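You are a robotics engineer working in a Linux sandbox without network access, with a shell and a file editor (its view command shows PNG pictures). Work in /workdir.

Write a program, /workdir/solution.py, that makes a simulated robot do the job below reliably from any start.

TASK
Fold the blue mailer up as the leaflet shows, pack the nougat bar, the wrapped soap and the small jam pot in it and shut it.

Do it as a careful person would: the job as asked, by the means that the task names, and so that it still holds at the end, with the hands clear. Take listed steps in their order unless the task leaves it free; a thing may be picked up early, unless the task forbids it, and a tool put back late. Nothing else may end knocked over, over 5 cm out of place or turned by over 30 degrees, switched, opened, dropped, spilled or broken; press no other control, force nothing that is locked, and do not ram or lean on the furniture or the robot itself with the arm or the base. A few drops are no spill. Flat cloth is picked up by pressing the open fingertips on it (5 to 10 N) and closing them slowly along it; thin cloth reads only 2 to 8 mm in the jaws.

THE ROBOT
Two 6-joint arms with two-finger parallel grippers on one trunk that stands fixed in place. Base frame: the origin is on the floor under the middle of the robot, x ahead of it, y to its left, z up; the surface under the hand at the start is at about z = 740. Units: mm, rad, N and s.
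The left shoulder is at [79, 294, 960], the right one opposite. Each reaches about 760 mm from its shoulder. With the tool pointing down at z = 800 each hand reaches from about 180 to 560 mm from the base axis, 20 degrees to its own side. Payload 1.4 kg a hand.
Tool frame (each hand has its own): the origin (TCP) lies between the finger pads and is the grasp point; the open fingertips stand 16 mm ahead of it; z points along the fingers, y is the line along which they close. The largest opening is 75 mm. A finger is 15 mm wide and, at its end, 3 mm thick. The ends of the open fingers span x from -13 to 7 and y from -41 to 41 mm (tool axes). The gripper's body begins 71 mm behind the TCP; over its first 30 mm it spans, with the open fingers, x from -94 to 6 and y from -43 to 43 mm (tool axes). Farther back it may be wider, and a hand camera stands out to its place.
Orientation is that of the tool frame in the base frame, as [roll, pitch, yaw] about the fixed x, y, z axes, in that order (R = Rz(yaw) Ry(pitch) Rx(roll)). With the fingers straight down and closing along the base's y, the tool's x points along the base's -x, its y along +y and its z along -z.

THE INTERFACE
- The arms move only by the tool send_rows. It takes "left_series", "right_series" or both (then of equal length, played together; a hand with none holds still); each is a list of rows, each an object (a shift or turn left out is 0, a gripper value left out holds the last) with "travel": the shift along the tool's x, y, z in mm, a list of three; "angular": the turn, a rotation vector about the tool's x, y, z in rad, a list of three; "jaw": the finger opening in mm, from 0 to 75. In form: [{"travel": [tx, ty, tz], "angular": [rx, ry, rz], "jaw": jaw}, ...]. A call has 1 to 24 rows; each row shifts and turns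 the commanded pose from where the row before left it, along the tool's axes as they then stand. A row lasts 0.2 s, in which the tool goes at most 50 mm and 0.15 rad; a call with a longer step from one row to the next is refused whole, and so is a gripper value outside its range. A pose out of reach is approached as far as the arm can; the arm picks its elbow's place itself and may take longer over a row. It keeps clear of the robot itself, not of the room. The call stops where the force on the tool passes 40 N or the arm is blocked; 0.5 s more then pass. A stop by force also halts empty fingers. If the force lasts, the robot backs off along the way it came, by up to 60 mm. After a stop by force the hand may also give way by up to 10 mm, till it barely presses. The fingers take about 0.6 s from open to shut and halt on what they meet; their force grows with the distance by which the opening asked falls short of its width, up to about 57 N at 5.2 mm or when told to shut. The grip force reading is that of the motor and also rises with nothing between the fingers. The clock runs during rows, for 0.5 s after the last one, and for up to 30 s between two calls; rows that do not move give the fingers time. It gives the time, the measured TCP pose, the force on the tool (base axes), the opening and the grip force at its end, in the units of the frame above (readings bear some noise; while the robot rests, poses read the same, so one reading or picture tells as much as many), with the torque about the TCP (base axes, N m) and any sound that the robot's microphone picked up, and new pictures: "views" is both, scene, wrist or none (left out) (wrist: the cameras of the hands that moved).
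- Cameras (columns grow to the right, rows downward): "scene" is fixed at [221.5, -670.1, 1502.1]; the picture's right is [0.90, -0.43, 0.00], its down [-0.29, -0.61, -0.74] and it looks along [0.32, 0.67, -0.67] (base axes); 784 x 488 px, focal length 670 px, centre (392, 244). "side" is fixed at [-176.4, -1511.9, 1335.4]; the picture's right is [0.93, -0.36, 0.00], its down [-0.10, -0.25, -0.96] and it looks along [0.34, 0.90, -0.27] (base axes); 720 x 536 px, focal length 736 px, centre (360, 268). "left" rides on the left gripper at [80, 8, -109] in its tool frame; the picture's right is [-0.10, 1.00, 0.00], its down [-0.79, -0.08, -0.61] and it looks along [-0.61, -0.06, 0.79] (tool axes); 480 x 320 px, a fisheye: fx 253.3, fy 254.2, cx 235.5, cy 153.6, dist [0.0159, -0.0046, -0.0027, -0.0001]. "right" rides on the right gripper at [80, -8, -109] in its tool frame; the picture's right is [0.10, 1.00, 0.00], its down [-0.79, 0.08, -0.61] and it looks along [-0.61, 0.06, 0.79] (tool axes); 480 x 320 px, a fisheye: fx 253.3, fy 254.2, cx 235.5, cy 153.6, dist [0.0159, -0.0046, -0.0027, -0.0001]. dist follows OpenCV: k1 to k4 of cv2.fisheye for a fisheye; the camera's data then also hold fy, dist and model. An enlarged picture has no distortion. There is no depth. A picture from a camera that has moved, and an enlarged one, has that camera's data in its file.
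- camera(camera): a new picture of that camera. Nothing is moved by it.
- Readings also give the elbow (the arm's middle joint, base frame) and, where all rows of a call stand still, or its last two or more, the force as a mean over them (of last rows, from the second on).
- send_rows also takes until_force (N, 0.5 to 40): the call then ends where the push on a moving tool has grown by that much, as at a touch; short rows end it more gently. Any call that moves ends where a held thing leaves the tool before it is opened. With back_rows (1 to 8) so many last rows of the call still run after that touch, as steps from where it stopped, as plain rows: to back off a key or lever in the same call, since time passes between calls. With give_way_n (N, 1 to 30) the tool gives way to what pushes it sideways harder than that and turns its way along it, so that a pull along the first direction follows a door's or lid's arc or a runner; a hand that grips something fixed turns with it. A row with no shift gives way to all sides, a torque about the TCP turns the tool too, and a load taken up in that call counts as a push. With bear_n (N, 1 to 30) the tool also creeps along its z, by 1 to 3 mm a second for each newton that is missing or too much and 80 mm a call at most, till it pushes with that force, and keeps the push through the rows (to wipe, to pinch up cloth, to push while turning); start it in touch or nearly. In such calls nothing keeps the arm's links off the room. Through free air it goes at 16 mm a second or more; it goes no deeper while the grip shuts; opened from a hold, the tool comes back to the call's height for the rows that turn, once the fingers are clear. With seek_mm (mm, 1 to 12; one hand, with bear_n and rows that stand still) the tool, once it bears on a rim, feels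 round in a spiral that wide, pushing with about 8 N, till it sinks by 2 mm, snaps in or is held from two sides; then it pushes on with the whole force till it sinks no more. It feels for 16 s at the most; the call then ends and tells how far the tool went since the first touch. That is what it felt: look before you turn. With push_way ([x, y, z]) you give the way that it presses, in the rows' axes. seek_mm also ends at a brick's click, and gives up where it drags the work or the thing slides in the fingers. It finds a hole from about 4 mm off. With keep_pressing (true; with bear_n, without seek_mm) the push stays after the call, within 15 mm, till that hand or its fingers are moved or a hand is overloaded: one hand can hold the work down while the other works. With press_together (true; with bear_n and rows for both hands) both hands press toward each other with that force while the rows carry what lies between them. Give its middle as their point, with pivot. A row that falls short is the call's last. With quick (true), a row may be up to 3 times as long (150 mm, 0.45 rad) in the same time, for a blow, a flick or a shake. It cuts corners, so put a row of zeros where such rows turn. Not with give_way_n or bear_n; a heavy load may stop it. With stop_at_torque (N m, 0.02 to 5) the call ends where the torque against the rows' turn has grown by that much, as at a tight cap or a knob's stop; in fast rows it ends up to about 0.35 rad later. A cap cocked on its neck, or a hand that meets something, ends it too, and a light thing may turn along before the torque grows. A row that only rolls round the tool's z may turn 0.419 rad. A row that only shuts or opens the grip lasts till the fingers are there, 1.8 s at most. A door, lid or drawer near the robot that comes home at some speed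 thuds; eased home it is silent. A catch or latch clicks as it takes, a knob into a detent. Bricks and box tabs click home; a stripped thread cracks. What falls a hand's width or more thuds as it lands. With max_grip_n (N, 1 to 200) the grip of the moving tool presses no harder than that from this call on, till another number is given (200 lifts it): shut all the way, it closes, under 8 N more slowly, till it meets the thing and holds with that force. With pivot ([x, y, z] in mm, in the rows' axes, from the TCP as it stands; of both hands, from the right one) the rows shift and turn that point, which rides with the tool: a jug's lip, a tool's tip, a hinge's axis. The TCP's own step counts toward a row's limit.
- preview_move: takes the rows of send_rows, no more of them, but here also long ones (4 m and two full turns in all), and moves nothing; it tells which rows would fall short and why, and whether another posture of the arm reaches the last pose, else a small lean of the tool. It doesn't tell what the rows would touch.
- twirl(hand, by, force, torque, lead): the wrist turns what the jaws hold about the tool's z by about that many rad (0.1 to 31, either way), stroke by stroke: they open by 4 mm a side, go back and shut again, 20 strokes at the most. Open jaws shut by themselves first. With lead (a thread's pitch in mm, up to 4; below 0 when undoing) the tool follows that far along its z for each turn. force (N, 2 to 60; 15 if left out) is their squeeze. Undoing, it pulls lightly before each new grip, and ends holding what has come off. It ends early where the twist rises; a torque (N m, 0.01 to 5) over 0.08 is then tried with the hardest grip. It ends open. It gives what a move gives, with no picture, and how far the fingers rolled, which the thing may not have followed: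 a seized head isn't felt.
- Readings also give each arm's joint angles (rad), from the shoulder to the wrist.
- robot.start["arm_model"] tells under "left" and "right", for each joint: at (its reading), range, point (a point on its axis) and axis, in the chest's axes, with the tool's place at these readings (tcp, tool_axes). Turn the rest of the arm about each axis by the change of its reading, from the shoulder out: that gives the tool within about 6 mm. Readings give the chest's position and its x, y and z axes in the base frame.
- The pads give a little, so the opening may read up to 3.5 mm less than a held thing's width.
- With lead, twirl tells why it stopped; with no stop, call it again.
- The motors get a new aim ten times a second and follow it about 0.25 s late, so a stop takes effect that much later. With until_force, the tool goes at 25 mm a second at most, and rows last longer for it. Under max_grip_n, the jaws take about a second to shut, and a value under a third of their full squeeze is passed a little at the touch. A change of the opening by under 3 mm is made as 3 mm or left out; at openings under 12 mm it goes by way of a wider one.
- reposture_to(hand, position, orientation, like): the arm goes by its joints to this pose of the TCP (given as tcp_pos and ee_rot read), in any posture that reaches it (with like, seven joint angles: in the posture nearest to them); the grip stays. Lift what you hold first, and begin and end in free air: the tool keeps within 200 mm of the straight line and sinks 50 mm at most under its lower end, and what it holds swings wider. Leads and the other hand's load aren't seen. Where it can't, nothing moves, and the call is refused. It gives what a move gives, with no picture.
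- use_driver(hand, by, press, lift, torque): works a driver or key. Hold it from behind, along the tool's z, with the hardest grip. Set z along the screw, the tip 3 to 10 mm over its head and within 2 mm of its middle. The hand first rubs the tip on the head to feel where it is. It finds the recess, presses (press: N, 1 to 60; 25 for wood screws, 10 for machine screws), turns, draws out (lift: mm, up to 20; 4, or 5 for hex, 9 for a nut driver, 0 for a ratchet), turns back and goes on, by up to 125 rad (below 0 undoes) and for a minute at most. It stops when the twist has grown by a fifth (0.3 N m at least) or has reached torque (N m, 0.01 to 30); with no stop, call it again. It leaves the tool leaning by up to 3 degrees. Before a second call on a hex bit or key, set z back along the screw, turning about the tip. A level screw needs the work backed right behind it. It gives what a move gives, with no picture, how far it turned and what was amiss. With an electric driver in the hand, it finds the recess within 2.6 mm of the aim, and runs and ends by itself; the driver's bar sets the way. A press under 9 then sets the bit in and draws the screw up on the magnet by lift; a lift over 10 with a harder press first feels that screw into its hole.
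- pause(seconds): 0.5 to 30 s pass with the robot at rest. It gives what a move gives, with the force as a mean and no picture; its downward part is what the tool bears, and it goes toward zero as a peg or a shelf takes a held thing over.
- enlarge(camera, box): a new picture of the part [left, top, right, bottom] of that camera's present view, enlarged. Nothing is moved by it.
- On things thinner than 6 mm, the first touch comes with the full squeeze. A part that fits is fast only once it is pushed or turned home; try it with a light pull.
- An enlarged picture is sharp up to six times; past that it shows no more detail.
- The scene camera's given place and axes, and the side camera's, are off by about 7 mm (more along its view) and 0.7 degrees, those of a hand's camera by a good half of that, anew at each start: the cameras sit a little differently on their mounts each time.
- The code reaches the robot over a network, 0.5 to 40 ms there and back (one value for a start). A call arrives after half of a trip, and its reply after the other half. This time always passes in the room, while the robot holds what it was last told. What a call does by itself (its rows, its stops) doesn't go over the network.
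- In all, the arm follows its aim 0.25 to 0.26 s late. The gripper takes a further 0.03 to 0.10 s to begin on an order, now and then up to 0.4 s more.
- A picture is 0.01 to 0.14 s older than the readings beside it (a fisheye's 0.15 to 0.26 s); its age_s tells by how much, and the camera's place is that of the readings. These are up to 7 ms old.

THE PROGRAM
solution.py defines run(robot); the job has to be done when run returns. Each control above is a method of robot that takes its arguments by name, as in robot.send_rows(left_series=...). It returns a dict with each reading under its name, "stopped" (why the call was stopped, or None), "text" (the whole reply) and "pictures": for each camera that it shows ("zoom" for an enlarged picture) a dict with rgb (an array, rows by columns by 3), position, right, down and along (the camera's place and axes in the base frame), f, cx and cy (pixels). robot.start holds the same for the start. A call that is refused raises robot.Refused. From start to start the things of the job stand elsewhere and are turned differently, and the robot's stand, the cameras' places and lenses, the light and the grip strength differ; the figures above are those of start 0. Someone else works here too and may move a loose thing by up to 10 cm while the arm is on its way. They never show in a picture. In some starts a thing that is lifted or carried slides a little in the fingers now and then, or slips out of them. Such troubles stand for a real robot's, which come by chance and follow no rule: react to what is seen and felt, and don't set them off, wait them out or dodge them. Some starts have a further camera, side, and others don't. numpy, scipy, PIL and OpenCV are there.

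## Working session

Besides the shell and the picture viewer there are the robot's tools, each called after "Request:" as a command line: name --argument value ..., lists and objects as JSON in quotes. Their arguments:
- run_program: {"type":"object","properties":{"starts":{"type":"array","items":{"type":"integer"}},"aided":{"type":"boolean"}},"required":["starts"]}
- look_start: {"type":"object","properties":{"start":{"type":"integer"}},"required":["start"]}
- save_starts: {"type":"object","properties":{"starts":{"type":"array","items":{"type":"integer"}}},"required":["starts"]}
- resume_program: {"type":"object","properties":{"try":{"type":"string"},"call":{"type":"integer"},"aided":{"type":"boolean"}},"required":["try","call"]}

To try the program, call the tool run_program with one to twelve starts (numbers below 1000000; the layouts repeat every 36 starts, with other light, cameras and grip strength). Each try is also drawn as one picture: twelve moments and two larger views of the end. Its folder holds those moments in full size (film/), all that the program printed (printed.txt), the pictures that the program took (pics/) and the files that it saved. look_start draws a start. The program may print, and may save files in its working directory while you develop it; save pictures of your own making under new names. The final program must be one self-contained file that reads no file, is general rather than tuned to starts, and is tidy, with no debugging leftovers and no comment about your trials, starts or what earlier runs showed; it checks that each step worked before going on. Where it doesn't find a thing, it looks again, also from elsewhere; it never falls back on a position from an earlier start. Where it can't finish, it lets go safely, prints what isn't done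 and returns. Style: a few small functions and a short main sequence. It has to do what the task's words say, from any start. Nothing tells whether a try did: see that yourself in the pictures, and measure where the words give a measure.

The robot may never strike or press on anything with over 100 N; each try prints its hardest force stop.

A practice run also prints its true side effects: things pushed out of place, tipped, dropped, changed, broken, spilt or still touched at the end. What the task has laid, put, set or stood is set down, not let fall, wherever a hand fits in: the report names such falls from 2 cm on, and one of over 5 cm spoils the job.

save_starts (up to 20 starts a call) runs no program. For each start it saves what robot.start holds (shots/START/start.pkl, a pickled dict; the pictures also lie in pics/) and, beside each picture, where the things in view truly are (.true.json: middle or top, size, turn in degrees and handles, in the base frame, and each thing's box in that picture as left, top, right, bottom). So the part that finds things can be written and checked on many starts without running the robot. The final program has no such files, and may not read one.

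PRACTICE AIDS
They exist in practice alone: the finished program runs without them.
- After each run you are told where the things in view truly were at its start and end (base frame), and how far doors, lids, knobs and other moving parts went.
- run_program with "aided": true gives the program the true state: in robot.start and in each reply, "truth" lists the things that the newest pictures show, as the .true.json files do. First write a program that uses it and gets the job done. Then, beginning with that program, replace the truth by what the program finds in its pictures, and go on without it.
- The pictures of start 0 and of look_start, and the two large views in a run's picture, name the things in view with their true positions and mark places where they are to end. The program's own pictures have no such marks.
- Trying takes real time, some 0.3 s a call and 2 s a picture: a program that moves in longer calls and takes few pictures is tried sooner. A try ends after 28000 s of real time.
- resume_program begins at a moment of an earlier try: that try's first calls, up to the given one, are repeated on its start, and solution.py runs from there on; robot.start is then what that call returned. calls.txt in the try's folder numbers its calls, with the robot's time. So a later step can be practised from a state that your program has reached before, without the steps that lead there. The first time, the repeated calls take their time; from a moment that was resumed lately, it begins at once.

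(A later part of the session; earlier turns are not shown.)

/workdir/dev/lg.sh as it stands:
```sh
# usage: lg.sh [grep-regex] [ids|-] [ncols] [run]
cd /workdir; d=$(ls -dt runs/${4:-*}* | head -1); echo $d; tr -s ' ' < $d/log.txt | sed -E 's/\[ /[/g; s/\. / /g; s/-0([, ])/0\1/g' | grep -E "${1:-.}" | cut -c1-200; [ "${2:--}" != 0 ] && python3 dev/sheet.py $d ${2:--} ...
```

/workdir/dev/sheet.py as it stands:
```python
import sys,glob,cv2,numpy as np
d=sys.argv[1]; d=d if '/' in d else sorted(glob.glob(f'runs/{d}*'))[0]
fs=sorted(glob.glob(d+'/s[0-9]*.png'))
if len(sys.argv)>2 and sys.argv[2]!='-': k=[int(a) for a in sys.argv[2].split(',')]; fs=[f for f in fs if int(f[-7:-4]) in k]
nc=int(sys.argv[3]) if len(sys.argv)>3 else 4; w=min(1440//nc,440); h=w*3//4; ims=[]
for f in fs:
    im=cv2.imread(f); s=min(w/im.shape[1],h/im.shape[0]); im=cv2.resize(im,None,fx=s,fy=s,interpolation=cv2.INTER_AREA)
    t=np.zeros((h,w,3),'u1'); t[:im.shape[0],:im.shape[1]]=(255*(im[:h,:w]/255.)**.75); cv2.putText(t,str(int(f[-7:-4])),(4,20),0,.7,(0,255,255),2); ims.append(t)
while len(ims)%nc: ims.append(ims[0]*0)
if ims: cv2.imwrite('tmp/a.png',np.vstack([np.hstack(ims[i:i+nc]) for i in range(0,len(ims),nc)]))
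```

```bash
cd /workdir; cat src/d_fold.py src/f_close.py; tail -20 solution.py
```

```text
# ---------------------------------------------------------------- front and back walls

PINCH_V = -25
FINGER = np.array([(x, s * y, z) for z, y, xs in ((16, 3, (5, -8)), (5, 4.5, (6, -17)), (-5, 6, (6.5, -25)),
                                                  (-15, 7.5, (7, -34)), (-25, 9, (8, -45)), (-37, 13, (9, -60)))
                   for x in xs for s in (1, -1)], float)


def up(height):
    return shift(z=height)


def sweep(start, end, step):
    return np.linspace(start, end, int(abs(end - start) / step) + 2)[1:]


def shut(bot, hand, **how):
    """Closes the fingers where they are and gives the opening."""
    grip = bot.aim(hand)
    bot.move(hand, up(1) @ grip, up(.5) @ grip, grip, jaw=0, **how)
    return bot.opening(hand)


def pry_pose(tilt, opening=72, back=0):
    """One fingertip on the base just inside the front crease, the other beyond the front wall's edge."""
    return tool_at(rot(V, tilt) @ facing(-Z, -V), (-47 - back, PINCH_V, CARD / 2), fingertip(-1, opening))


def slide_into_reach(bot):
    """Slides the blank a little, away from the goods and the leaflet, if its front wall is hard to reach."""
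    arm, old = bot.arms[RIGHT], apply(bot.box, EDGE_PLACE)
    needed = up(45) @ pry_pose(-14), pry_pose(-14), pry_pose(34)
    changes = [(x, y, turn) for x in (0, -25, 25, 50) for y in range(0, -181, -30) for turn in range(-40, 41, 10)]
    best, box = -np.inf, bot.box
    for x, y, turn in sorted(changes, key=lambda change: norm(vec(*change) * (1, 1, 4))):
        moved = shift(x, y) @ bot.box @ pose(rot(Z, turn))
        new = apply(moved, EDGE_PLACE)
        left_edge = np.where(abs(new[:, :1] - old[:, 0]) < 25, old[:, 1], -70).max(1)
        if (best < .1 and new[:, 0].max() < max(old[:, 0].max() + 10, 600) and new[:, 0].min() > old[:, 0].min() - 30
                and (new[:, 1] < left_edge + 3).all()):
            best, box = max((best, box), (arm.ease([moved @ goal for goal in needed]), moved), key=lambda pair: pair[0])
    if not np.allclose(box, bot.box):
        spots = [tool_at(leaning(arm.bearing(bot.box[:3, 3]), 10), apply(bot.box, (u, v, CARD / 2)))
                 for u in (-15, 40) for v in (0, -55)]
        spot = inv(bot.box) @ max(spots, key=lambda spot: arm.ease([spot, box @ inv(bot.box) @ spot]))
        bot.move(RIGHT, up(60) @ spot, up(5) @ spot, jaw=70)
        bot.move(RIGHT, spot, step=2, push=-10 * Z)
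        bot.box = box
        bot.move(RIGHT, spot, step=10, turn=3, push=-10 * Z)
        bot.move(RIGHT, up(60) @ spot, step=20)


def hover_at_front(bot):
    """Comes over the front wall and looks until the blank is found right under the hand."""
    for _ in range(4):
        bot.move(RIGHT, up(45) @ pry_pose(-2), jaw=72)
        before = bot.box
        if not bot.look(RIGHT, {'front': 8}):
            bot.move(RIGHT, shift(0, -40, 150) @ pry_pose(-15))
            bot.look(RIGHT, {'front': 8})
        elif norm(twist(inv(before) @ bot.box)) < 20:
            return
        slide_into_reach(bot)
    raise Stuck('the front wall was not found')


def pry_front(bot, press):
    """Holds the base down with one finger while the other catches the front wall's edge and tips it up."""
    bot.move(RIGHT, up(4) @ pry_pose(-2), jaw=72)
    bot.move(RIGHT, pry_pose(-2), step=2, push=-press * Z)
    bot.move(RIGHT, *[pry_pose(-2, back=-k) for k in (.2, .4, .6)], jaw=0, max_grip_n=10, push=-press * Z)
    width = bot.opening(RIGHT)
    bot.move(RIGHT, *[pry_pose(tilt, width, 36 - width / 2) for tilt in sweep(0, 32, 5)], push=-press * Z)
    bot.go(RIGHT, jaw=75, push=-press * Z, max_grip_n=200)
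    bot.folds['front'] = bot.folds.get('front', 0) * .6 + 12


def front_grip(angle, height, v=PINCH_V, skew=0):
    """The fingers on both faces of the front wall, with their tips so high above its crease."""
    return panel('front', front=angle) @ tool_at(rot(Z, skew) @ facing(U, -V), (-56.5 - height, v, 0))


def pinch_front(bot):
    """Gets one finger under the half-raised front wall and lifts it upright between both."""
    lean, rest = 14, bot.folds['front']

    def edge(angle):
        return apply(panel('front', front=angle), (-117.7, PINCH_V, -CARD / 2))

    depth = (edge(rest)[2] - .75) / cos(lean)

    def width(angle):
        return depth * cos(lean + angle) / sin(lean + angle) + CARD

    def fork(angle, extra=0):
        return tool_at(rot(V, -lean) @ facing(-Z, -V), edge(angle), fingertip(1, width(angle) + extra) - depth * Z)

    bot.move(RIGHT, shift(-7, 0, 30) @ fork(rest, 8), shift(-7, 0, 1) @ fork(rest, 8), jaw=min(75, width(rest) + 8))
    bot.move(RIGHT, fork(rest, 4), step=4)
    bot.move(RIGHT, *map(fork, np.linspace(rest, rest + 3, 5)), jaw=0, max_grip_n=12, push=-5 * Z)
    bot.move(RIGHT, *map(fork, sweep(rest + 3, rest + 13, 3)), push=-5 * Z)
    bot.move(RIGHT, *map(fork, sweep(rest + 13, 90 - lean, 6)), jaw=0, max_grip_n=200, push=-6 * Z)
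    bot.move(RIGHT, front_grip(88, 63 - depth), push=-4 * Z)
    bot.folds['front'] = 87
    if 1.5 < bot.opening(RIGHT) < 4.5 and bot.look(RIGHT, {'front': 2}):
        u, v, _ = apply(inv(bot.box @ panel('front', **bot.folds)) @ bot.measured(RIGHT), TIP)
        return -56.5 - u, v
    bot.go(RIGHT, jaw=50)
    bot.folds['front'] = rest


def take_front_wall(bot):
    """Ends with the front wall upright in the right hand; gives the grip's height and place along it."""
    press = 25
    slide_into_reach(bot)
    for _ in range(8):
        hover_at_front(bot)
        try:
            if bot.folds['front'] < 17:
                pry_front(bot, press)
            elif grip := pinch_front(bot):
                return grip
        except Blocked:
            press -= 4
            bot.go(RIGHT, jaw=75, max_grip_n=200)
    raise Stuck('the front wall could not be raised')


def crease_walls(bot, grip):
    """Hangs the blank from its front wall; the left hand takes a back ear and overbends both walls."""
    hinge = pose(rot(Z, 20) @ rot(U, 35), (300, -80, 980)) @ shift(56.5)
    bot.move(RIGHT, up(60) @ front_grip(85, *grip), up(220) @ front_grip(62, *grip),
             inv(bot.box) @ hinge @ front_grip(62, *grip), step=25, turn=6)
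    bot.box, bot.folds['front'] = hinge @ about(-56.5 * U, V, 32), 30

    def ear_grip(v=100):
        return tool_at(facing(-V, -U), (88, v, 0))

    bot.move(LEFT, ear_grip(200), jaw=70)
    bot.look(LEFT, {'front': 8, 'back': 3}, slack=10, level=False)
    bot.move(LEFT, ear_grip(), step=25)
    if not 1.3 < shut(bot, LEFT) < 4.5:
        raise Stuck('the back ear was not caught')
    hanging = bot.folds['front']

    def bent(front, back=0, v=100):
        return about(-56.5 * U, V, hanging - front) @ panel('back', back=back) @ ear_grip(v)

    bot.move(LEFT, *[bent(angle) for angle in np.r_[sweep(hanging, 145, 7), sweep(145, 15, 7)]])
    bot.move(LEFT, *[bent(15, angle) for angle in np.r_[sweep(0, 155, 7), sweep(155, 80, 7)]], bent(28, 70))
    bot.go(LEFT, jaw=60)
    bot.move(LEFT, bent(28, 70, 190))
    bot.park(LEFT)


def lay_down(bot, grip, place):
    """Sets the blank down there and holds it by the upright front wall, clear of the left ears."""
    bot.box = place
    bot.move(RIGHT, up(150) @ front_grip(62, *grip), up(40) @ front_grip(70, *grip), up(2) @ front_grip(88, *grip),
             step=20)
    bot.move(RIGHT, front_grip(75, *grip), front_grip(62, *grip), jaw=36)
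    bot.move(RIGHT, front_grip(62, 100, -55, 25))
    bot.folds = {'front': 57, 'back': 66}
    if not bot.look(RIGHT, {'front': 8, 'back': 8, 'lid': 4}, slack=10):
        raise Stuck('the blank was not found after laying it down')
    angle = bot.folds['front']
    bot.move(RIGHT, *[front_grip(angle + 2, height, -55, 25) for height in (80, 50, 33)], jaw=30, step=20)
    bot.move(RIGHT, *[front_grip(angle + more, 33, -55, 25) for more in (4, 6, 8, 10)], jaw=0)
    if not 1.3 < bot.opening(RIGHT) < 4.5:
        raise Stuck('the front wall was not caught again')
    bot.move(RIGHT, front_grip(90, 33, -55, 25), push=-4 * Z)
    bot.box, bot.folds['front'] = place, 90
    bot.move(RIGHT, front_grip(90, 33, -55, 25), step=15, push=-10 * Z)


# ---------------------------------------------------------------- ears

def rod(side, azimuth, pitch):
    """The tool's axes with the shut fingers reaching in from that side, turned by azimuth toward the lid."""
    return facing(vec(sin(azimuth) * cos(pitch), -side * cos(azimuth) * cos(pitch), -sin(pitch)),
                  vec(-cos(azimuth), -side * sin(azimuth), 0))


def front_ear_path(side):
    """The shut fingers sweep the front ear round until it nearly lies on the front wall."""
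    axes = facing(vec(.18, -.84 if side > 0 else .36, -1), side * V)
    wall, path = panel('front', front=90), []
    finger = (FINGER - TIP) @ axes.T @ wall[:3, :3]
    finger = finger[finger[:, 0] > -22]
    for angle in (-25, 0, 20, 40, 60, 80, 100, 120, 135, 150, 160, 168, 174):
        normal = vec(0, -side * sin(angle), cos(angle))
        touch = vec(-91.5, side * (89.9 + 38 * cos(angle)), 38 * sin(angle)) - normal * CARD / 2
        path.append(tool_at(axes, apply(wall, touch - finger[(finger @ normal).argmax()] * (0, 1, 1))))
    return path


def back_ear_path(side, wall):
    azimuth, pitch, height = (46, 40, 24) if side > 0 else (80, 56, 30)
    way = ((0, -22, 172), (0, -16, 124), (.05, 2, 127), (.2, 20, 122), (.5, 34, 106), (.75, 37, 86), (.9, 29, 64),
           (1, 18, 55), (1, 10, 52), (1, 5, 52))
    return [tool_at(rod(side, 25 + part * (azimuth - 25), 32 + part * (pitch - 32)),
                    apply(panel('back', back=wall), (56.5 + height, side * v, off))) for part, off, v in way]


def fold_ears(bot, hand):
    """Overbends both ears of the hand's side so that they stay turned in."""
    side = SIDE[hand]
    front, back = front_ear_path(side), back_ear_path(side, bot.folds['back'])
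    walls = {'back': 4, 'lid': 3}
    bot.move(hand, shift(0, side * 40, 90) @ front[0], jaw=0)
    bot.look(hand, walls)
    bot.move(hand, shift(0, side * 10, 30) @ front[0], front[0])
    bot.move(hand, *front[1:], step=15)
    bot.move(hand, front[-5], front[-7], shift(0, side * 20, 70) @ front[-7])
    bot.folds[hand + ' front ear'] = 87
    bot.move(hand, shift(-30, side * 40, 90) @ back[0])
    bot.look(hand, {**walls, hand + ' front ear': 5})
    back = back_ear_path(side, bot.folds['back'] - 2 * (side > 0))
    bot.move(hand, *back[:2])
    bot.move(hand, *back[2:], step=15)
    bot.move(hand, back[-3], shift(-10, side * 10, 70) @ back[-3])
    bot.folds[hand + ' back ear'] = 87


def notch_pose(u=0, height=47):
    """The left hand's shut fingers lie across the upper edges of both left ears."""
    return tool_at(rod(1, 20, 12), (u, 73, height))


def press_ears(bot):
    """Pressing on the left ears pulls the front and back walls upright; the right hand lets go."""
    bot.move(LEFT, shift(0, 10, 10) @ notch_pose(38, 96), notch_pose(38, 96))
    bot.move(LEFT, notch_pose(38, 63), step=12, push=-6 * Z)
    bot.move(LEFT, notch_pose(30, 61), notch_pose(20, 57), notch_pose(10, 52), notch_pose(), step=6, push=-8 * Z)
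    bot.move(LEFT, notch_pose(0, 47.5), push=-18 * Z)
    grip = bot.aim(RIGHT)
    bot.go(RIGHT, jaw=40)
    bot.move(RIGHT, grip @ up(-50), shift(0, -60, 40) @ grip @ up(-50))
    bot.folds.update({'front': 90, 'back': 91, 'lid': 0})


def astride_axes(side, tilt, lean):
    return rot(U, -side * tilt) @ rot(V, -lean) @ facing(-Z, -U)


def pinch_ears(bot):
    """Eases the left hand till the walls lean out a little, then the right hand clamps both right ears."""
    anchor, height, u = bot.aim(LEFT), 6., 0.
    bot.move(RIGHT, tool_at(leaning(90, 0), (0, -125, 95)))
    for _ in range(6):
        bot.go(LEFT, bot.arms[LEFT].goal if _ else bot.box @ up(height) @ anchor, push=-3 * Z)
        bot.look(RIGHT, {'front': 3, 'back': 3, 'lid': 3, 'right front ear': 5, 'right back ear': 5}, slack=3)
        front, back = bot.folds['front'], bot.folds['back']
        if 84.5 < min(front, back) and max(front, back) < 89.7:
            break
        change = shift(np.clip((front - back) / 2, -2, 2), 0, np.clip((front + back - 174) / 4, -3, 3))
        bot.arms[LEFT].goal = bot.box @ change @ bot.aim(LEFT)
    grip = tool_at(astride_axes(-1, 0, 38), (7, -89.9, 11))
    bot.move(RIGHT, shift(-40, 0, 90) @ grip, shift(-30, 0, 53) @ grip, jaw=44)
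    bot.move(RIGHT, up(3) @ grip, step=15)
    bot.move(RIGHT, up(2) @ grip, up(1) @ grip, grip, jaw=0)
    if not 1.3 < bot.opening(RIGHT) < 4.5:
        raise Stuck('the right ears were not caught')
    bot.folds.update({'right front ear': 90, 'right back ear': 90})
    rod_pose = bot.aim(LEFT)
    bot.move(LEFT, up(5) @ rod_pose, up(45) @ rod_pose, shift(-20, 80, 75) @ rod_pose)


# ---------------------------------------------------------------- side walls

def astride(side, height, opening=9):
    """One finger on each face of the side wall."""
    return tool_at(astride_axes(side, 0, 30), (-8, side * (94.5 - opening / 2), height))


def caliper(side, fold, low=32):
    """One fingertip backs the upright outer wall, the other holds the inner wall at that fold."""
    along = np.interp(fold, (90, 150), (45, 51))
    inner = (vec(93.3 - 6.8 * sin(fold / 2), 61 + 6.8 * cos(fold / 2)) + along * vec(-sin(fold), cos(fold))
             + CARD / 2 * vec(cos(fold), sin(fold)))
    span = vec(94.6, low) - inner
    v, z = inner + span / 2
    return tool_at(astride_axes(side, -heading(span), 30), (-8, side * v, z)), norm(span)


def raise_side(bot, hand, place):
    """The other hand lifts the box and lowers this side's flap onto the fingers, which push it up and over."""
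    side, holder = SIDE[hand], OTHER[hand]
    over, width = caliper(side, 70)
    hold, lift = bot.aim(holder), up(25) @ about(-side * 93.3 * V, side * U, 14)

    def finger(v, z, opening=0):
        return tool_at(over[:3, :3], (-8, side * v, z), fingertip(-side, opening))

    bot.go(hand, place @ finger(260, 130), place @ finger(260, 55), jaw=0)
    bot.move(holder, lift @ hold, inv(bot.box) @ place @ lift @ hold, step=25)
    bot.box = place
    bot.move(hand, finger(185, 57))
    bot.move(holder, hold, step=15, push=-5 * Z)
    bot.folds.update({hand + ' outer': 28, hand + ' top': 5, hand + ' inner': 5})
    bot.move(hand, finger(152, 88), finger(120, 98, width / 2), finger(95, 106, width), jaw=(0, width / 2, width), step=20)
    bot.move(hand, finger(72, 105, width), finger(56, 94, width), over, step=15)


def lock_side(bot, hand):
    """Rolls the inner wall down, squeezes it flat on the ears and presses its tabs into their slots."""
    side, clicks = SIDE[hand], bot.clicks
    rolls, widths = zip(*[caliper(side, fold, np.interp(fold, (90, 150), (32, 13))) for fold in (90, 105, 120, 135, 148)])
    bot.move(hand, *rolls, jaw=widths)
    widths = 38, 32, 25, 18, 11
    bot.move(hand, *[astride(side, 9 + k, width - 2) for k, width in enumerate(widths)], jaw=widths)
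    bot.move(hand, *[astride(side, height) for height in (13.5, 14, 14.5)], jaw=0)
    bot.move(hand, astride(side, 15), astride(side, 16), astride(side, 76), jaw=22)
    bot.move(hand, *[astride(side, height, 13) for height in (75, 73, 71, 69)], jaw=0)
    for press in 3, 8, 13, 19:
        bot.move(hand, *[astride(side, height, 13) for height in (63, 62.7, 62.4)], push=-press * Z, step=1.5)
        if bot.clicks >= clicks + 2:
            break
    bot.move(hand, astride(side, 80, 13), step=6)
    bot.folds.update({'front': 89, 'back': 89, **{f'{hand} {name}': 90 for name in
                                                  ('front ear', 'back ear', 'outer', 'top', 'inner')}})
    if bot.clicks == clicks:
        raise Stuck(f'the tabs of the {hand} wall did not click')


def hold_side(bot, hand):
    side = SIDE[hand]
    bot.move(hand, *[astride(side, height) for height in (80, 78, 50, 26)], jaw=26)
    bot.move(hand, *[astride(side, height) for height in (25, 24.5, 24)], jaw=0)
    if not 6.5 < bot.opening(hand) < 11:
        raise Stuck(f'the {hand} wall was not caught')


def release_side(bot, hand):
    grip = bot.aim(hand)
    bot.move(hand, up(1) @ grip, up(2) @ grip, up(3) @ grip, shift(-15, 0, 70) @ grip,
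             shift(-10, SIDE[hand] * 90, 100) @ grip, jaw=28)


def carry(bot, hand, place):
    """The hand that holds a side wall takes the tray there."""
    grip = bot.aim(hand)
    bot.move(hand, up(6) @ grip, inv(bot.box) @ place @ up(6) @ grip, step=25, turn=5)
    bot.box = place
    bot.move(hand, grip, push=-4 * Z)


def fold_tray(bot):
    """Steps 2 to 5 of the leaflet; ends with the left wall in the left hand."""
    x = 395 + np.clip(bot.box[0, 3] - 450, 0, 15)
    grip = take_front_wall(bot)
    crease_walls(bot, grip)
    lay_down(bot, grip, on_table(x, -280, -12))
    fold_ears(bot, LEFT)
    press_ears(bot)
    fold_ears(bot, RIGHT)
    pinch_ears(bot)
    raise_side(bot, LEFT, on_table(x - 10, -175, -25))
    lock_side(bot, LEFT)
    hold_side(bot, LEFT)
    release_side(bot, RIGHT)
    raise_side(bot, RIGHT, on_table(x + 5, -175, -10))
    lock_side(bot, RIGHT)
    bot.move(RIGHT, shift(-30, -120) @ astride(-1, 160))
    bot.park(RIGHT)
    carry(bot, LEFT, on_table(x, -185, -40))


# ---------------------------------------------------------------- the lid

def wing_path(side):
    """One finger backs the lid while the other sweeps the wing round; gives poses and openings."""
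    pitch, height = (15, 35) if side > 0 else (35, 45)
    lid, axes = panel('lid', back=90), rot(Z, -side * pitch) @ facing(-side * V, -U)
    way = ((-22, 150, 30), (-14, 114, 30), (10, 114, 36), (26, 104, 46), (33, 86, 52), (31, 68, 48), (21, 55, 36),
           (10, 49, 20), (4, 48, 9))
    return ([lid @ tool_at(axes, (117.7 + height, side * v, off), fingertip(np.sign(axes[2, 1]), width))
             for off, v, width in way], [width for *_, width in way])


def squeeze_wing(bot, hand):
    path, widths = wing_path(SIDE[hand])
    bot.move(hand, shift(0, SIDE[hand] * 30, 50) @ path[0], path[0], jaw=widths[0])
    bot.move(hand, *path[1:], jaw=widths[1:], step=15)
    if not 4.3 < shut(bot, hand) < 9:
        raise Stuck(f'the {hand} wing was not folded')
    bot.folds[hand + ' wing'] = 172


def leave_wing(bot, hand):
    path, widths = wing_path(SIDE[hand])
    bot.move(hand, *path[-2:3:-1], shift(0, SIDE[hand] * 45) @ path[4], shift(0, SIDE[hand] * 70, 70) @ path[4],
             jaw=widths[-2:3:-1] + [widths[4]] * 2)
    bot.folds[hand + ' wing'] = 97


def on_tuck(lid, tuck, along, slant, width=None):
    """The near fingertip on the tuck flap and, unless the width is given, the far one on the lid."""
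    frames = panel_frames({'back': 90, 'lid': lid, 'tuck': tuck})
    touch = apply(inv(frames['lid']) @ frames['tuck'], (227.5 + along, -20, -CARD / 2))
    width = width or (touch[2] + CARD / 2) / cos(slant)
    return frames['lid'] @ tool_at(rot(V, slant) @ facing(-U, -V), touch, fingertip(1, width)), width


def on_lid(lid, along, slant, width):
    return panel('lid', back=90, lid=lid) @ tool_at(rot(V, slant) @ facing(-U, -V), (117.7 + along, -20, -CARD / 2),
                                                    fingertip(-1, width))


def fold_tuck(bot):
    """While the left hand holds the lid, the right pushes the tuck flap over and keeps it between its fingers."""
    start = on_tuck(0, -20, 40, -15, 46)[0]
    bot.move(RIGHT, shift(0, -110) @ start, start, jaw=46)
    for way, towards, force in ((((0, 43, -15), (20, 43, -15), (40, 43, -15)), 25, 7),
                                (((55, 43, -12), (70, 42, -10)), 60, 7), (((85, 39, -7), (100, 35, -3)), 90, 7)):
        bot.move(RIGHT, *[on_tuck(0, *stage, 46)[0] for stage in way], step=10,
                 push=-force * vec(cos(towards), 0, sin(towards)))
    held, width = on_tuck(0, 118, 33, 0)
    bot.move(RIGHT, on_tuck(0, 110, 34, 0, 38)[0], held, jaw=(38, width), push=-5 * Z)


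def lower_lid(bot):
    """Brings the lid down with the tuck flap bent in, lets the flap go inside the front wall and presses home."""
    for way, push in ((((12, 10, 34), (25, 24, 36), (40, 39, 36)), -5 * Z), (((52, 40, 36), (59, 40, 36), (65, 40, 36)), (1, 0, -5))):
        poses, widths = zip(*[on_tuck(lid, 120, along, slant) for lid, slant, along in way])
        bot.move(RIGHT, *poses, jaw=widths, step=10, push=push, max_grip_n=10)
    way = (68, 55, 52), (74, 66, 62), (82, 75, 70), (90, 85, 70)
    bot.move(RIGHT, *[on_lid(lid, 65, slant, width) for lid, slant, width in way], jaw=[w for *_, w in way], step=6,
             push=-7 * Z, max_grip_n=200)
    bot.move(RIGHT, up(90) @ on_lid(90, 65, 85, 70), step=15)
    bot.folds.update({'lid': 90, 'tuck': 90})


def shut_mailer(bot):
    """Steps 6 and 7 of the leaflet."""
    bot.move(RIGHT, shift(-20, -20) @ astride(-1, 130), jaw=26)
    bot.look(RIGHT, {'lid': 2})
    hold_side(bot, RIGHT)
    carry(bot, RIGHT, on_table(bot.box[0, 3], -80, 0))
    bot.move(LEFT, astride(1, 150) @ up(-40))
    bot.look(LEFT, {'lid': 2})
    squeeze_wing(bot, LEFT)
    release_side(bot, RIGHT)
    bot.go(LEFT, push=-8 * Z)
    bot.look(RIGHT, {'lid': 2})
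    squeeze_wing(bot, RIGHT)
    leave_wing(bot, RIGHT)
    fold_tuck(bot)
    leave_wing(bot, LEFT)
    lower_lid(bot)


    c=cams[cam]; P=apply(b.box,at); u,v=project(c,camera_pose(c),P); k=half*c['f']/norm(P-c['position']); H,W=c['rgb'].shape[:2]
    r=b.robot.enlarge(camera=cam,box=[max(0,int(u-k*W/H)),max(0,int(v-k)),min(W,int(u+k*W/H)),min(H,int(v+k))])
    DEV['k']+=1; cv2.imwrite(f"s{DEV['k']:03d}.png",r['pictures']['zoom']['rgb'][...,::-1]); log('   SNAP',DEV['k'],truth(r))
def _stage(name):
    f=globals()[name]
    def g(b,*a,**k):
        save(b,'_'.join([name]+[x for x in a if isinstance(x,str)]).replace(' ','_'),args=a)
        try: return f(b,*a,**k)
        except Exception as e:
            if not getattr(e,'seen',0): e.seen=1; log('FAIL',repr(e) if isinstance(e,Stuck) else traceback.format_exc())
            raise
    globals()[name]=g
for _n in('take_front_wall','crease_walls','lay_down','fold_ears','press_ears','pinch_ears','raise_side','lock_side','pack_goods','pack','shut_mailer','fold_tuck','lower_lid'):
    if _n in globals(): _stage(_n)
def run(robot):
    b=Bot(Counter(robot))
    try:
        calibrate(b); log('tips',b.arms[LEFT].tip_offset,b.arms[RIGHT].tip_offset); fold_tray(b); save(b,'tray')
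    except Stuck as e: log('STUCK',e)
    snap(b)
```

Request:
run_program --starts '[1]' --aided true

```text
start 1: the program ran to its end; ended at 244 s after 158 calls; force stops 0; side effects: gift mailer left back ear is still touched; picture: runs/051_start1/film.png
truly, at the start (base frame, mm): blue mailer middle [357.0, -116.0, 741.0], turned -90.0 degrees; nougat bar middle [606.0, 113.0, 748.0], turned 103.0 degrees; blue mailer inside top [361.0, -116.0, 743.0], turned -90.0 degrees; wrapped soap middle [484.0, 109.0, 750.0], turned -23.0 degrees; small jam pot middle [332.0, 160.0, 755.0], turned -97.0 degrees; blue mailer front wall middle [270.0, -116.0, 741.0], turned to 0.0 degrees (shut 90.0, open 0.0); blue mailer right front ear middle [271.0, -231.0, 741.0], turned to -0.0 degrees (shut 90.0, open 0.0); blue mailer right outer wall middle [356.0, -240.0, 741.0], turned to -0.0 degrees (shut 90.0, open 0.0); blue mailer left front ear middle [272.0, -1.0, 741.0], turned to -0.0 degrees (shut 90.0, open 0.0); blue mailer back wall middle [444.0, -117.0, 741.0], turned to -0.0 degrees (shut 90.0, open 0.0); blue mailer left outer wall middle [358.0, 8.0, 741.0], turned to -0.0 degrees (shut 90.0, open 0.0); blue mailer right wall top middle [356.0, -274.0, 741.0], turned to 0.0 degrees (shut 90.0, open 0.0); blue mailer right back ear middle [442.0, -232.0, 741.0], turned to 0.0 degrees (shut 90.0, open 0.0); blue mailer left wall top middle [358.0, 42.0, 741.0], turned to 0.0 degrees (shut 90.0, open 0.0); blue mailer right inner wall middle [356.0, -307.0, 741.0], turned to 0.0 degrees (shut 90.0, open 0.0); blue mailer left back ear middle [443.0, -2.0, 741.0], turned to 0.0 degrees (shut 90.0, open 0.0)
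truly, at the end (base frame, mm): blue mailer middle [402.0, -239.0, 742.0], turned -94.0 degrees; nougat bar middle [606.0, 113.0, 748.0], turned 103.0 degrees; blue mailer inside top [406.0, -239.0, 743.0], turned -94.0 degrees; wrapped soap middle [484.0, 109.0, 750.0], turned -23.0 degrees; small jam pot middle [332.0, 160.0, 755.0], turned -97.0 degrees; blue mailer right outer wall middle [394.0, -363.0, 742.0], turned to 0.0 degrees (shut 90.0, open 0.0); blue mailer right wall top middle [391.0, -396.0, 742.0], turned to 0.2 degrees (shut 90.0, open 0.0); blue mailer right front ear middle [335.0, -342.0, 775.0], turned to 43.5 degrees (shut 90.0, open 0.0); blue mailer right inner wall middle [389.0, -430.0, 742.0], turned to 0.2 degrees (shut 90.0, open 0.0); blue mailer left back ear middle [463.0, -164.0, 778.0], turned to 114.8 degrees (shut 90.0, open 0.0); blue mailer left front ear middle [355.0, -143.0, 780.0], turned to 83.7 degrees (shut 90.0, open 0.0); blue mailer front wall middle [328.0, -234.0, 766.0], turned to 53.0 degrees (shut 90.0, open 0.0); blue mailer back wall middle [477.0, -244.0, 766.0], turned to 54.1 degrees (shut 90.0, open 0.0); blue mailer right back ear middle [468.0, -359.0, 765.0], turned to 0.6 degrees (shut 90.0, open 0.0); blue mailer left outer wall middle [411.0, -115.0, 742.0], turned to 0.0 degrees (shut 90.0, open 0.0); blue mailer left wall top middle [413.0, -81.0, 742.0], turned to 1.1 degrees (shut 90.0, open 0.0)
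truly, parts that move: blue mailer front wall turns from 90 (shut) to 0 (open) degrees: 0 at the start, 0 to 94.3 on the way, 53 at the end; blue mailer right front ear turns from 90 (shut) to 0 (open) degrees: -0 at the start, -1.4 to 88.4 on the way, 43.5 at the end; blue mailer right outer wall turns from 90 (shut) to 0 (open) degrees: -0 at the start, -1.1 to 0.6 on the way, 0 at the end; blue mailer left front ear turns from 90 (shut) to 0 (open) degrees: -0 at the start, -1.4 to 163.5 on the way, 83.7 at the end; blue mailer back wall turns from 90 (shut) to 0 (open) degrees: -0 at the start, -0.3 to 65.9 on the way, 54.1 at the end; blue mailer left outer wall turns from 90 (shut) to 0 (open) degrees: -0 at the start, -6.7 to 1.4 on the way, 0 at the end; blue mailer right wall top turns from 90 (shut) to 0 (open) degrees: 0 at the start, 0 to 0.3 on the way, 0.2 at the end; blue mailer right back ear turns from 90 (shut) to 0 (open) degrees: 0 at the start, 0 to 0.6 on the way, 0.6 at the end
```

```bash
cd /workdir; sh dev/lg.sh . - 4
```

```text
runs/051_start1
 cal 2 0.1
3 l 2 calibrate to -74,447,209 e 1,1,0 F 3,0,2 w 74.9 | [357,-116,0] y0 t0
4 r 4 survey_blank to 8,-12,155 e 0,-1,0 F 0,0,1 w 74.9 | [357,-116,0] y0 t0
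 cal 3 0.8
6 r 7 survey_blank to 31,-38,106 e 0,0,1 F 1,0,1 w 74.9 | [357,-116,0] y0 t0
 cal 4 1.0
8 r 9 survey_blank to -27,-30,117 e 1,1,0 F 2,1,0 w 74.9 | [357,-116,0] y0 t0
 cal 5 1.2
10 r 12 survey_blank to -18,-6,79 e 0,1,1 F -1,-1,0 w 74.9 | [357,-116,0] y0 t0
 cal 6 1.5
12 r 15 survey_blank to -8,-46,116 e 1,-1,0 F -3,-1,0 w 74.9 | [357,-116,0] y0 t0
 cal 7 1.7
14 r 18 survey_blank to 15,27,95 e -1,0,0 F -2,-1,0 w 74.9 | [357,-116,0] y0 t0
 cal 8 1.5
16 r 21 survey_blank to 31,1,54 e 1,0,0 F -3,-2,0 w 74.9 | [357,-116,0] y0 t0
 cal 9 1.6
19 r 24 calibrate to -75,-215,209 e 0,0,-1 F 1,1,-2 w 74.9 | [357,-116,0] y0 t0
20 l 26 survey_blank to 6,30,155 e -1,1,0 F 5,-7,2 w 74.9 | [357,-116,0] y0 t0
 cal 10 1.6
22 l 30 survey_blank to -7,-9,106 e 0,0,1 F -3,5,-2 w 74.9 | [357,-116,0] y0 t0
 cal 11 1.6
24 l 32 survey_blank to -10,51,117 e 0,1,-1 F 0,0,-1 w 74.9 | [357,-116,0] y0 t0
 cal 12 1.6
26 l 35 survey_blank to 16,47,79 e 0,0,1 F -4,3,1 w 74.9 | [357,-116,0] y0 t0
 cal 13 2.0
28 l 38 survey_blank to -22,30,116 e 0,-1,0 F 0,0,1 w 74.9 | [357,-116,0] y0 t0
 cal 14 2.2
30 l 41 survey_blank to 49,25,96 e 1,0,0 F -6,7,-1 w 74.9 | [357,-116,0] y0 t0
 cal 15 10.2
32 l 45 calibrate to -44,286,209 e 0,1,1 F 4,-3,1 w 74.9 | [357,-116,0] y0 t0
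33 r 47 calibrate to -40,-54,209 e -1,1,0 F -4,-2,-2 w 74.9 | [357,-116,0] y0 t0
 cal 2 0.1
38 l 49 calibrate to -72,447,209 e 2,0,1 F 2,-1,1 w 74.9 | [357,-116,0] y0 t0
39 r 50 survey_blank to 8,-12,155 e -1,1,1 F -1,-1,2 w 74.9 | [357,-116,0] y0 t0
 cal 3 1.2
41 r 53 survey_blank to 31,-38,106 e 1,0,0 F -3,0,0 w 74.9 | [357,-116,0] y0 t0
 cal 4 1.4
43 r 55 survey_blank to -28,-29,117 e 0,0,-1 F 2,2,0 w 74.9 | [357,-116,0] y0 t0
 cal 5 2.0
45 r 58 survey_blank to -18,-5,79 e 0,0,0 F -1,-1,1 w 74.9 | [357,-116,0] y0 t0
 cal 6 1.9
47 r 62 survey_blank to -8,-46,116 e 1,0,0 F -2,0,0 w 74.9 | [357,-116,0] y0 t0
 cal 7 2.0
49 r 64 survey_blank to 15,27,95 e 0,0,0 F -3,-2,1 w 74.9 | [357,-116,0] y0 t0
 cal 8 2.0
51 r 67 survey_blank to 31,1,54 e 1,0,1 F -3,-1,0 w 74.9 | [357,-116,0] y0 t0
 cal 9 2.1
54 r 70 calibrate to -75,-215,209 e 1,1,1 F 2,-1,0 w 74.9 | [357,-116,0] y0 t0
55 l 73 survey_blank to 6,30,155 e 0,0,1 F -4,5,-1 w 74.9 | [357,-116,0] y0 t0
 cal 10 2.1
57 l 76 survey_blank to -7,-9,106 e -1,-2,1 F 0,1,1 w 74.9 | [357,-116,0] y0 t0
 cal 11 2.1
59 l 78 survey_blank to -10,51,117 e -3,2,-2 F 0,0,-2 w 74.9 | [357,-116,0] y0 t0
 cal 12 2.1
61 l 82 survey_blank to 16,47,79 e -5,2,-5 F 0,0,1 w 74.9 | [357,-116,0] y0 t0
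 cal 13 2.1
63 l 85 survey_blank to -21,30,116 e -5,3,-1 F 1,0,0 w 74.9 | [357,-116,0] y0 t0
 cal 14 2.1
65 l 88 survey_blank to 49,25,96 e -3,0,-3 F -7,7,0 w 74.9 | [357,-116,0] y0 t0
 cal 15 6.5
67 l 91 survey_blank to 25,6,55 e -2,-2,-1 F -5,6,-1 w 74.9 | [357,-116,0] y0 t0
 cal 16 7.1
70 l 95 calibrate to -78,445,209 e 2,-3,1 F 5,0,1 w 74.9 | [357,-116,0] y0 t0
tips [-2.9 -3.4 3.9] [-6.7 4.2 10.4]
SAVED take_front_wall at call 70
71 r 99 hover_at_front to -83,-25,45 e -1,0,0 F -1,-1,0 w 72.0 | [357,-116,0] y0 t0
 LOOK 1 r hover_at_front n=118/187 d [0 0 3 -1 3 -1.] box 359,-112,0.5 f=-0.8(0.0) | 357,-116,0] y0 t0
73 r 100 pry_front to -83,-25,4 e 0,0,1 F 0,-1,3 w 72.0 | [357,-116,0] y0 t0
74 r 101 pry_front to -83,-25,0 e -3,0,-3 F -5,2,28 w 71.5 | [357,-116,0] y0 t0
75 r 107 pry_front to -82,-25,0 e -2,-1,-3 F -6,3,28 w 68.2 | [357,-116,0] y0 t0
76 r 109 pry_front to -78,-25,19 e 3,1,-2 F 0,2,29 w 65.5 | fw=39 [357,-116,0] y0 t0
77 r 110 pry_front to -78,-25,19 e -1,0,0 F 0,3,31 w 73.4 | fw=14 [357,-116,0] y0 t0
78 r 112 hover_at_front to -83,-25,45 e 0,0,0 F 2,3,-2 w 72.0 | fw=14 [358,-116,1] y0 t0
 LOOK 2 r hover_at_front n=109/176 d [1 -4 -3 2 -1 3.] box 361,-113,-0.4 f=13.2(13.7) | 358,-116,1] y0 t0
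80 r 113 pry_front to -83,-25,4 e 1,1,2 F -1,0,2 w 72.0 | fw=14 [358,-116,1] y0 t0
81 r 114 pry_front to -83,-25,0 e -4,1,-3 F -2,1,27 w 71.5 | fw=14 [358,-116,0] y0 t0
82 r 120 pry_front to -82,-25,0 e -4,1,-3 F -5,2,27 w 65.3 | fw=14 [356,-116,0] y0 t0
83 r 122 pry_front to -78,-25,19 e 0,1,-4 F -2,3,27 w 61.0 | fw=52 [356,-116,0] y0 t0
84 r 123 pry_front to -78,-25,19 e -4,1,0 F -1,3,30 w 73.4 | fw=21 [356,-116,0] y0 t0
85 r 124 hover_at_front to -83,-25,45 e 0,1,0 F 3,3,-2 w 71.8 | fw=21 [357,-116,1] y0 t0
 LOOK 3 r hover_at_front n=114/183 d [0 1 0 0 0 -0.] box 360,-113,-0.4 f=19.3(21.1) | 357,-116,1] y0 t0
87 r 126 pinch_front to -98,-25,7 e 1,0,1 F 0,0,3 w 38.9 | fw=21 [357,-116,1] y0 t0
88 r 126 pinch_front to -93,-25,5 e -1,1,0 F 0,-1,1 w 38.9 | fw=21 [357,-116,1] y0 t0
89 r 128 pinch_front to -95,-25,7 e 0,1,-1 F 1,3,1 w 27.8 | fw=22 [358,-116,1] y0 t0
90 r 130 pinch_front to -94,-25,16 e -1,1,-2 F 1,1,2 w 20.9 | fw=31 [357,-117,0] y0 t0
91 r 132 pinch_front to -67,-25,41 e -2,0,-3 F -2,1,3 w 2.9 | fw=73 [356,-117,3] y-1 t1
92 r 133 pinch_front to -58,-25,44 e 0,-1,-1 F -3,-1,1 w 2.9 | fw=83 [360,-117,4] y-1 t3
 LOOK 4 r pinch_front n=81/118 d [-1 4 -6 0 -1 -2.] box 360,-114,-2.0 f=87.0(82.8) | 360,-117,4] y-1 t3
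SAVED crease_walls at call 93
94 r 137 crease_walls to -65,-17,255 e -2,-2,-1 F 3,1,1 w 2.9 | fw=25 [334,-60,203] y17 t49
95 l 140 crease_walls to 88,200,0 e 2,-4,2 F 3,2,3 w 70.1 | fw=25 [334,-60,203] y17 t49
 LOOK 5 l crease_walls n=0/0 d [0 0 0 0 0 0.] box 339,-47,39.7 f=30.0(25.1) b=0.0(0.1) | 334,-60,203] y17 t49
97 l 142 crease_walls to 88,100,0 e 0,-5,0 F 0,2,1 w 70.1 | fw=25 [334,-60,203] y17 t49
98 l 143 crease_walls to 88,100,0 e 1,-6,0 F 1,0,1 w 2.2 | fw=31 [338,-61,207] y17 t45
100 l 152 crease_walls to 83,100,-37 e 2,-6,3 F -1,-2,2 w 2.2 | fw=16 l=6 [328,-60,197] y16 t56
102 l 160 crease_walls to 68,100,25 e -2,-5,-3 F -2,0,-5 w 2.2 | lbe=4 fw=34 bw=66 [336,-65,205] y17 t44
103 l 162 crease_walls to 68,100,25 e -2,-5,-3 F 0,0,0 w 60.5 | fw=31 bw=58 [335,-62,205] y18 t46
104 l 163 crease_walls to 68,190,25 e 1,-6,0 F -1,-2,-4 w 60.5 | fw=31 bw=58 [335,-62,206] y18 t46
105 l 166 crease_walls to 182,303,-144 e -1,-3,4 F -3,-1,-1 w 60.5 | fw=31 bw=58 [335,-61,206] y18 t46
SAVED lay_down at call 105
106 r 170 lay_down to -58,-27,46 e 0,1,1 F -3,0,3 w 2.4 | fw=87 bw=54 [390,-284,4] y-13 t2
107 r 171 lay_down to -77,-27,39 e 0,1,0 F 3,1,-2 w 35.5 | fw=56 bw=54 [393,-284,0] y-13 t0
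108 r 172 lay_down to -103,-55,88 e 1,0,-1 F 2,1,-1 w 35.5 | fw=56 bw=54 [393,-284,0] y-13 t0
 LOOK 6 r lay_down n=99/146 d [3 -1 -1 2 3 2.] box 397,-277,-12.2 f=54.5(56.3) b=56.5(53.6) l=-2.3(0.2) | 393,-284,0] y-13 t0
110 r 174 lay_down to -75,-55,28 e -1,0,0 F 0,-1,3 w 29.5 | fw=56 bw=54 [393,-284,0] y-13 t0
111 r 176 lay_down to -71,-55,30 e 1,0,1 F 0,0,-3 w 2.4 | fw=64 bw=54 [394,-284,1] y-13 t1
112 r 177 lay_down to -57,-55,33 e 0,1,0 F -4,0,5 w 2.4 | bw=54 [395,-284,0] y-13 t0
113 r 178 lay_down to -57,-55,33 e 2,2,0 F 1,-1,15 w 2.4 | bw=54 [395,-284,0] y-13 t0
SAVED fold_ears_left at call 113
114 l 182 fold_ears to -78,138,125 e -5,-1,-2 F -4,6,-1 w 0.0 | bw=54 [395,-284,0] y-13 t0
 LOOK 7 l fold_ears n=205/228 d [0 0 -6 -2 -6 0.] box 392,-285,-13.6 b=54.2(53.7) l=-0.7(?) | 395,-284,0] y-13 t0
116 l 183 fold_ears to -78,98,35 e -5,2,-1 F -2,3,3 w 0.0 | bw=54 [395,-284,0] y-13 t0
117 l 187 fold_ears to -44,57,35 e 6,7,-4 F 9,-3,-2 w 0.0 | lfe=164 bw=54 [394,-283,0] y-13 t0
118 l 189 fold_ears to -11,109,105 e -5,-1,-7 F -3,2,-3 w 0.0 | lfe=86 bw=54 [394,-283,0] y-13 t0
119 l 193 fold_ears to 58,212,98 e -3,-2,-9 F -4,0,0 w 0.0 | bw=54 [394,-283,0] y-13 t0
 LOOK 8 l fold_ears n=142/165 d [0 0 6 7 5 -1.] box 400,-282,-11.9 b=52.8(53.7) l=0.9(?) lfe=87.0(?) | 394,-283,0] y-13 t0
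121 l 195 fold_ears to 84,124,8 e -4,2,-9 F -6,5,3 w 0.0 | lfe=85 bw=54 [394,-284,0] y-13 t0
122 l 198 fold_ears to 68,52,22 e -6,2,-7 F -6,4,3 w 0.0 | lbe=172 bw=35 lfe=85 [394,-284,0] y-13 t0
123 l 199 fold_ears to 48,65,100 e -6,0,-9 F 4,-4,-3 w 0.0 | lfe=85 bw=43 [394,-284,0] y-13 t0
SAVED press_ears at call 123
124 l 201 press_ears to 38,73,96 e -5,-1,-12 F -5,3,3 w 0.0 | lfe=85 bw=43 [394,-284,0] y-13 t0
125 l 202 press_ears to 38,73,63 e -14,-9,-10 F -7,3,8 w 0.0 | lbe=98 lfe=85 bw=47 [394,-284,0] y-13 t0
126 l 205 press_ears to 0,73,47 e 4,-6,-3 F 5,0,8 w 0.0 | lfe=77 bw=62 [394,-284,1] y-13 t0
127 l 206 press_ears to 0,73,47 e 0,-15,-7 F 9,1,11 w 0.0 | lfe=88 bw=61 [393,-283,1] y-12 t0
128 r 207 press_ears to -61,-54,33 e 0,0,0 F -3,1,0 w 40.6 | lbe=92 bw=61 [388,-283,0] y-12 t0
129 r 208 press_ears to -61,-135,119 e 0,0,0 F -3,1,-2 w 40.6 | lbe=92 bw=61 [388,-283,0] y-12 t0
SAVED fold_ears_right at call 129
130 r 209 fold_ears to -77,-149,125 e 1,1,-1 F 3,-2,0 w 0.0 | lbe=92 bw=61 [388,-283,1] y-12 t0
 LOOK 9 r fold_ears n=46/247 d [0 0 -5 3 -3 0.] box 402,-285,-13.3 b=90.3(61.2) l=-0.0(0.1) | 388,-283,0] y-12 t0
132 r 210 fold_ears to -77,-109,35 e 0,1,1 F 0,-1,2 w 0.0 | lbe=92 bw=61 [388,-283,1] y-12 t0
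133 r 214 fold_ears to -44,-63,35 e 8,-10,1 F 3,-2,1 w 0.0 | lfe=111 lbe=139 fw=82 bw=54 [391,-239,0] y0 t0
134 r 215 fold_ears to -12,-115,105 e 0,0,-1 F 0,1,-4 w 0.0 | lbe=139 bw=54 fw=59 rfe=44 [391,-239,0] y0 t0
135 r 219 fold_ears to 48,-212,120 e 0,0,-1 F 6,-6,-2 w 0.0 | lbe=139 bw=54 lfe=85 fw=56 rfe=44 [391,-239,0] y0 t0
 LOOK 10 r fold_ears n=4/123 d [0 0 0 0 0 0.] box 402,-285,-13.3 b=90.3(54.5) l=-0.0(0.3) rfe=87.0(43.8) | 391,-239,0] y0 t0
137 r 221 fold_ears to 72,-124,30 e 0,0,0 F 4,-4,-3 w 0.0 | lbe=139 bw=54 lfe=85 fw=56 rfe=44 [391,-239,0] y0 t0
138 r 225 fold_ears to 51,-52,30 e 1,0,1 F -2,-1,2 w 0.0 | lbe=139 bw=54 lfe=85 fw=56 rfe=44 [391,-239,0] y0 t0
139 r 226 fold_ears to 28,-65,100 e 0,1,-2 F 1,0,-3 w 0.0 | lbe=139 bw=54 lfe=85 fw=56 rfe=44 [391,-239,0] y0 t0
SAVED pinch_ears at call 139
141 r 232 pinch_ears to 0,-125,95 e 0,1,-1 F -5,0,0 w 0.0 | lbe=139 bw=54 lfe=85 fw=56 rfe=44 [391,-239,0] y0 t0
142 l 233 pinch_ears to -4,76,53 e -9,-2,-19 F -4,2,2 w 0.0 | lbe=123 lfe=85 fw=55 bw=54 rfe=44 [401,-238,0] y-4 t0
 LOOK 11 r pinch_ears n=14/223 d [0 0 0 0 0 0.] box 402,-285,-13.3 f=90.0(54.8) b=90.3(54.4) l=-0.0(?) rfe=87.0(43.7) rbe=87.0(0.6) | 401,-238,0] y-4 t0
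144 l 234 pinch_ears to -5,76,55 e -8,-2,-19 F 1,0,-1 w 0.0 | lbe=123 lfe=85 fw=55 bw=54 rfe=44 [401,-238,0] y-4 t0
 LOOK 12 r pinch_ears n=12/223 d [0 0 0 0 0 0.] box 402,-285,-13.3 f=90.0(54.6) b=90.3(54.4) l=-0.0(?) rfe=87.0(43.7) rbe=87.0(0.6) | 401,-238,0] y-4 t0
146 l 235 pinch_ears to -5,76,56 e -9,-3,-20 F 2,-2,-3 w 0.0 | lbe=121 lfe=85 fw=54 bw=54 rfe=44 [401,-238,0] y-4 t0
 LOOK 13 r pinch_ears n=15/223 d [0 0 0 0 0 0.] box 402,-285,-13.3 f=90.0(54.1) b=90.3(54.4) l=-0.0(?) rfe=87.0(43.7) rbe=87.0(0.6) | 401,-238,0] y-4 t0
148 l 236 pinch_ears to -5,76,58 e -9,-2,-20 F 0,0,-1 w 0.0 | lbe=120 lfe=84 fw=53 bw=54 rfe=44 [401,-238,1] y-4 t0
 LOOK 14 r pinch_ears n=14/223 d [0 0 0 0 0 0.] box 402,-285,-13.3 f=90.0(53.4) b=90.3(54.4) l=-0.0(?) rfe=87.0(43.7) rbe=87.0(0.6) | 401,-238,1] y-4 t0
150 l 237 pinch_ears to -5,76,59 e -9,-2,-20 F 2,-2,-5 w 0.0 | lbe=118 lfe=84 fw=53 bw=54 rfe=44 [402,-238,0] y-4 t0
 LOOK 15 r pinch_ears n=13/223 d [0 0 0 0 0 0.] box 402,-285,-13.3 f=90.0(53.4) b=90.3(54.3) l=-0.0(?) rfe=87.0(43.7) rbe=87.0(0.6) | 402,-238,0] y-4 t0
152 l 238 pinch_ears to -5,76,61 e -10,-2,-20 F -1,0,-2 w 0.0 | lbe=116 lfe=84 fw=53 bw=54 rfe=44 [402,-239,1] y-4 t0
 LOOK 16 r pinch_ears n=7/223 d [0 0 0 0 0 0.] box 402,-285,-13.3 f=90.0(53.2) b=90.3(54.3) l=-0.0(?) rfe=87.0(43.7) rbe=87.0(0.6) | 402,-239,1] y-4 t0
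154 r 241 pinch_ears to -23,-90,64 e 0,1,0 F -3,0,2 w 44.4 | rfe=44 lbe=115 lfe=84 fw=53 bw=54 [402,-239,0] y-4 t0
155 r 243 pinch_ears to 7,-90,14 e -1,1,0 F -5,-1,3 w 44.4 | rfe=44 lbe=115 lfe=84 fw=53 bw=54 [402,-239,0] y-4 t0
156 r 244 pinch_ears to 7,-90,11 e -1,0,0 F -2,1,2 w 0.0 | rfe=44 lbe=115 lfe=84 fw=53 bw=54 [402,-239,0] y-4 t0
FAIL Stuck('the right ears were not caught')
STUCK the right ears were not caught
 SNAP 17 rfe=44 lbe=115 lfe=84 fw=53 bw=54 [402,-239,0] y-4 t0
```

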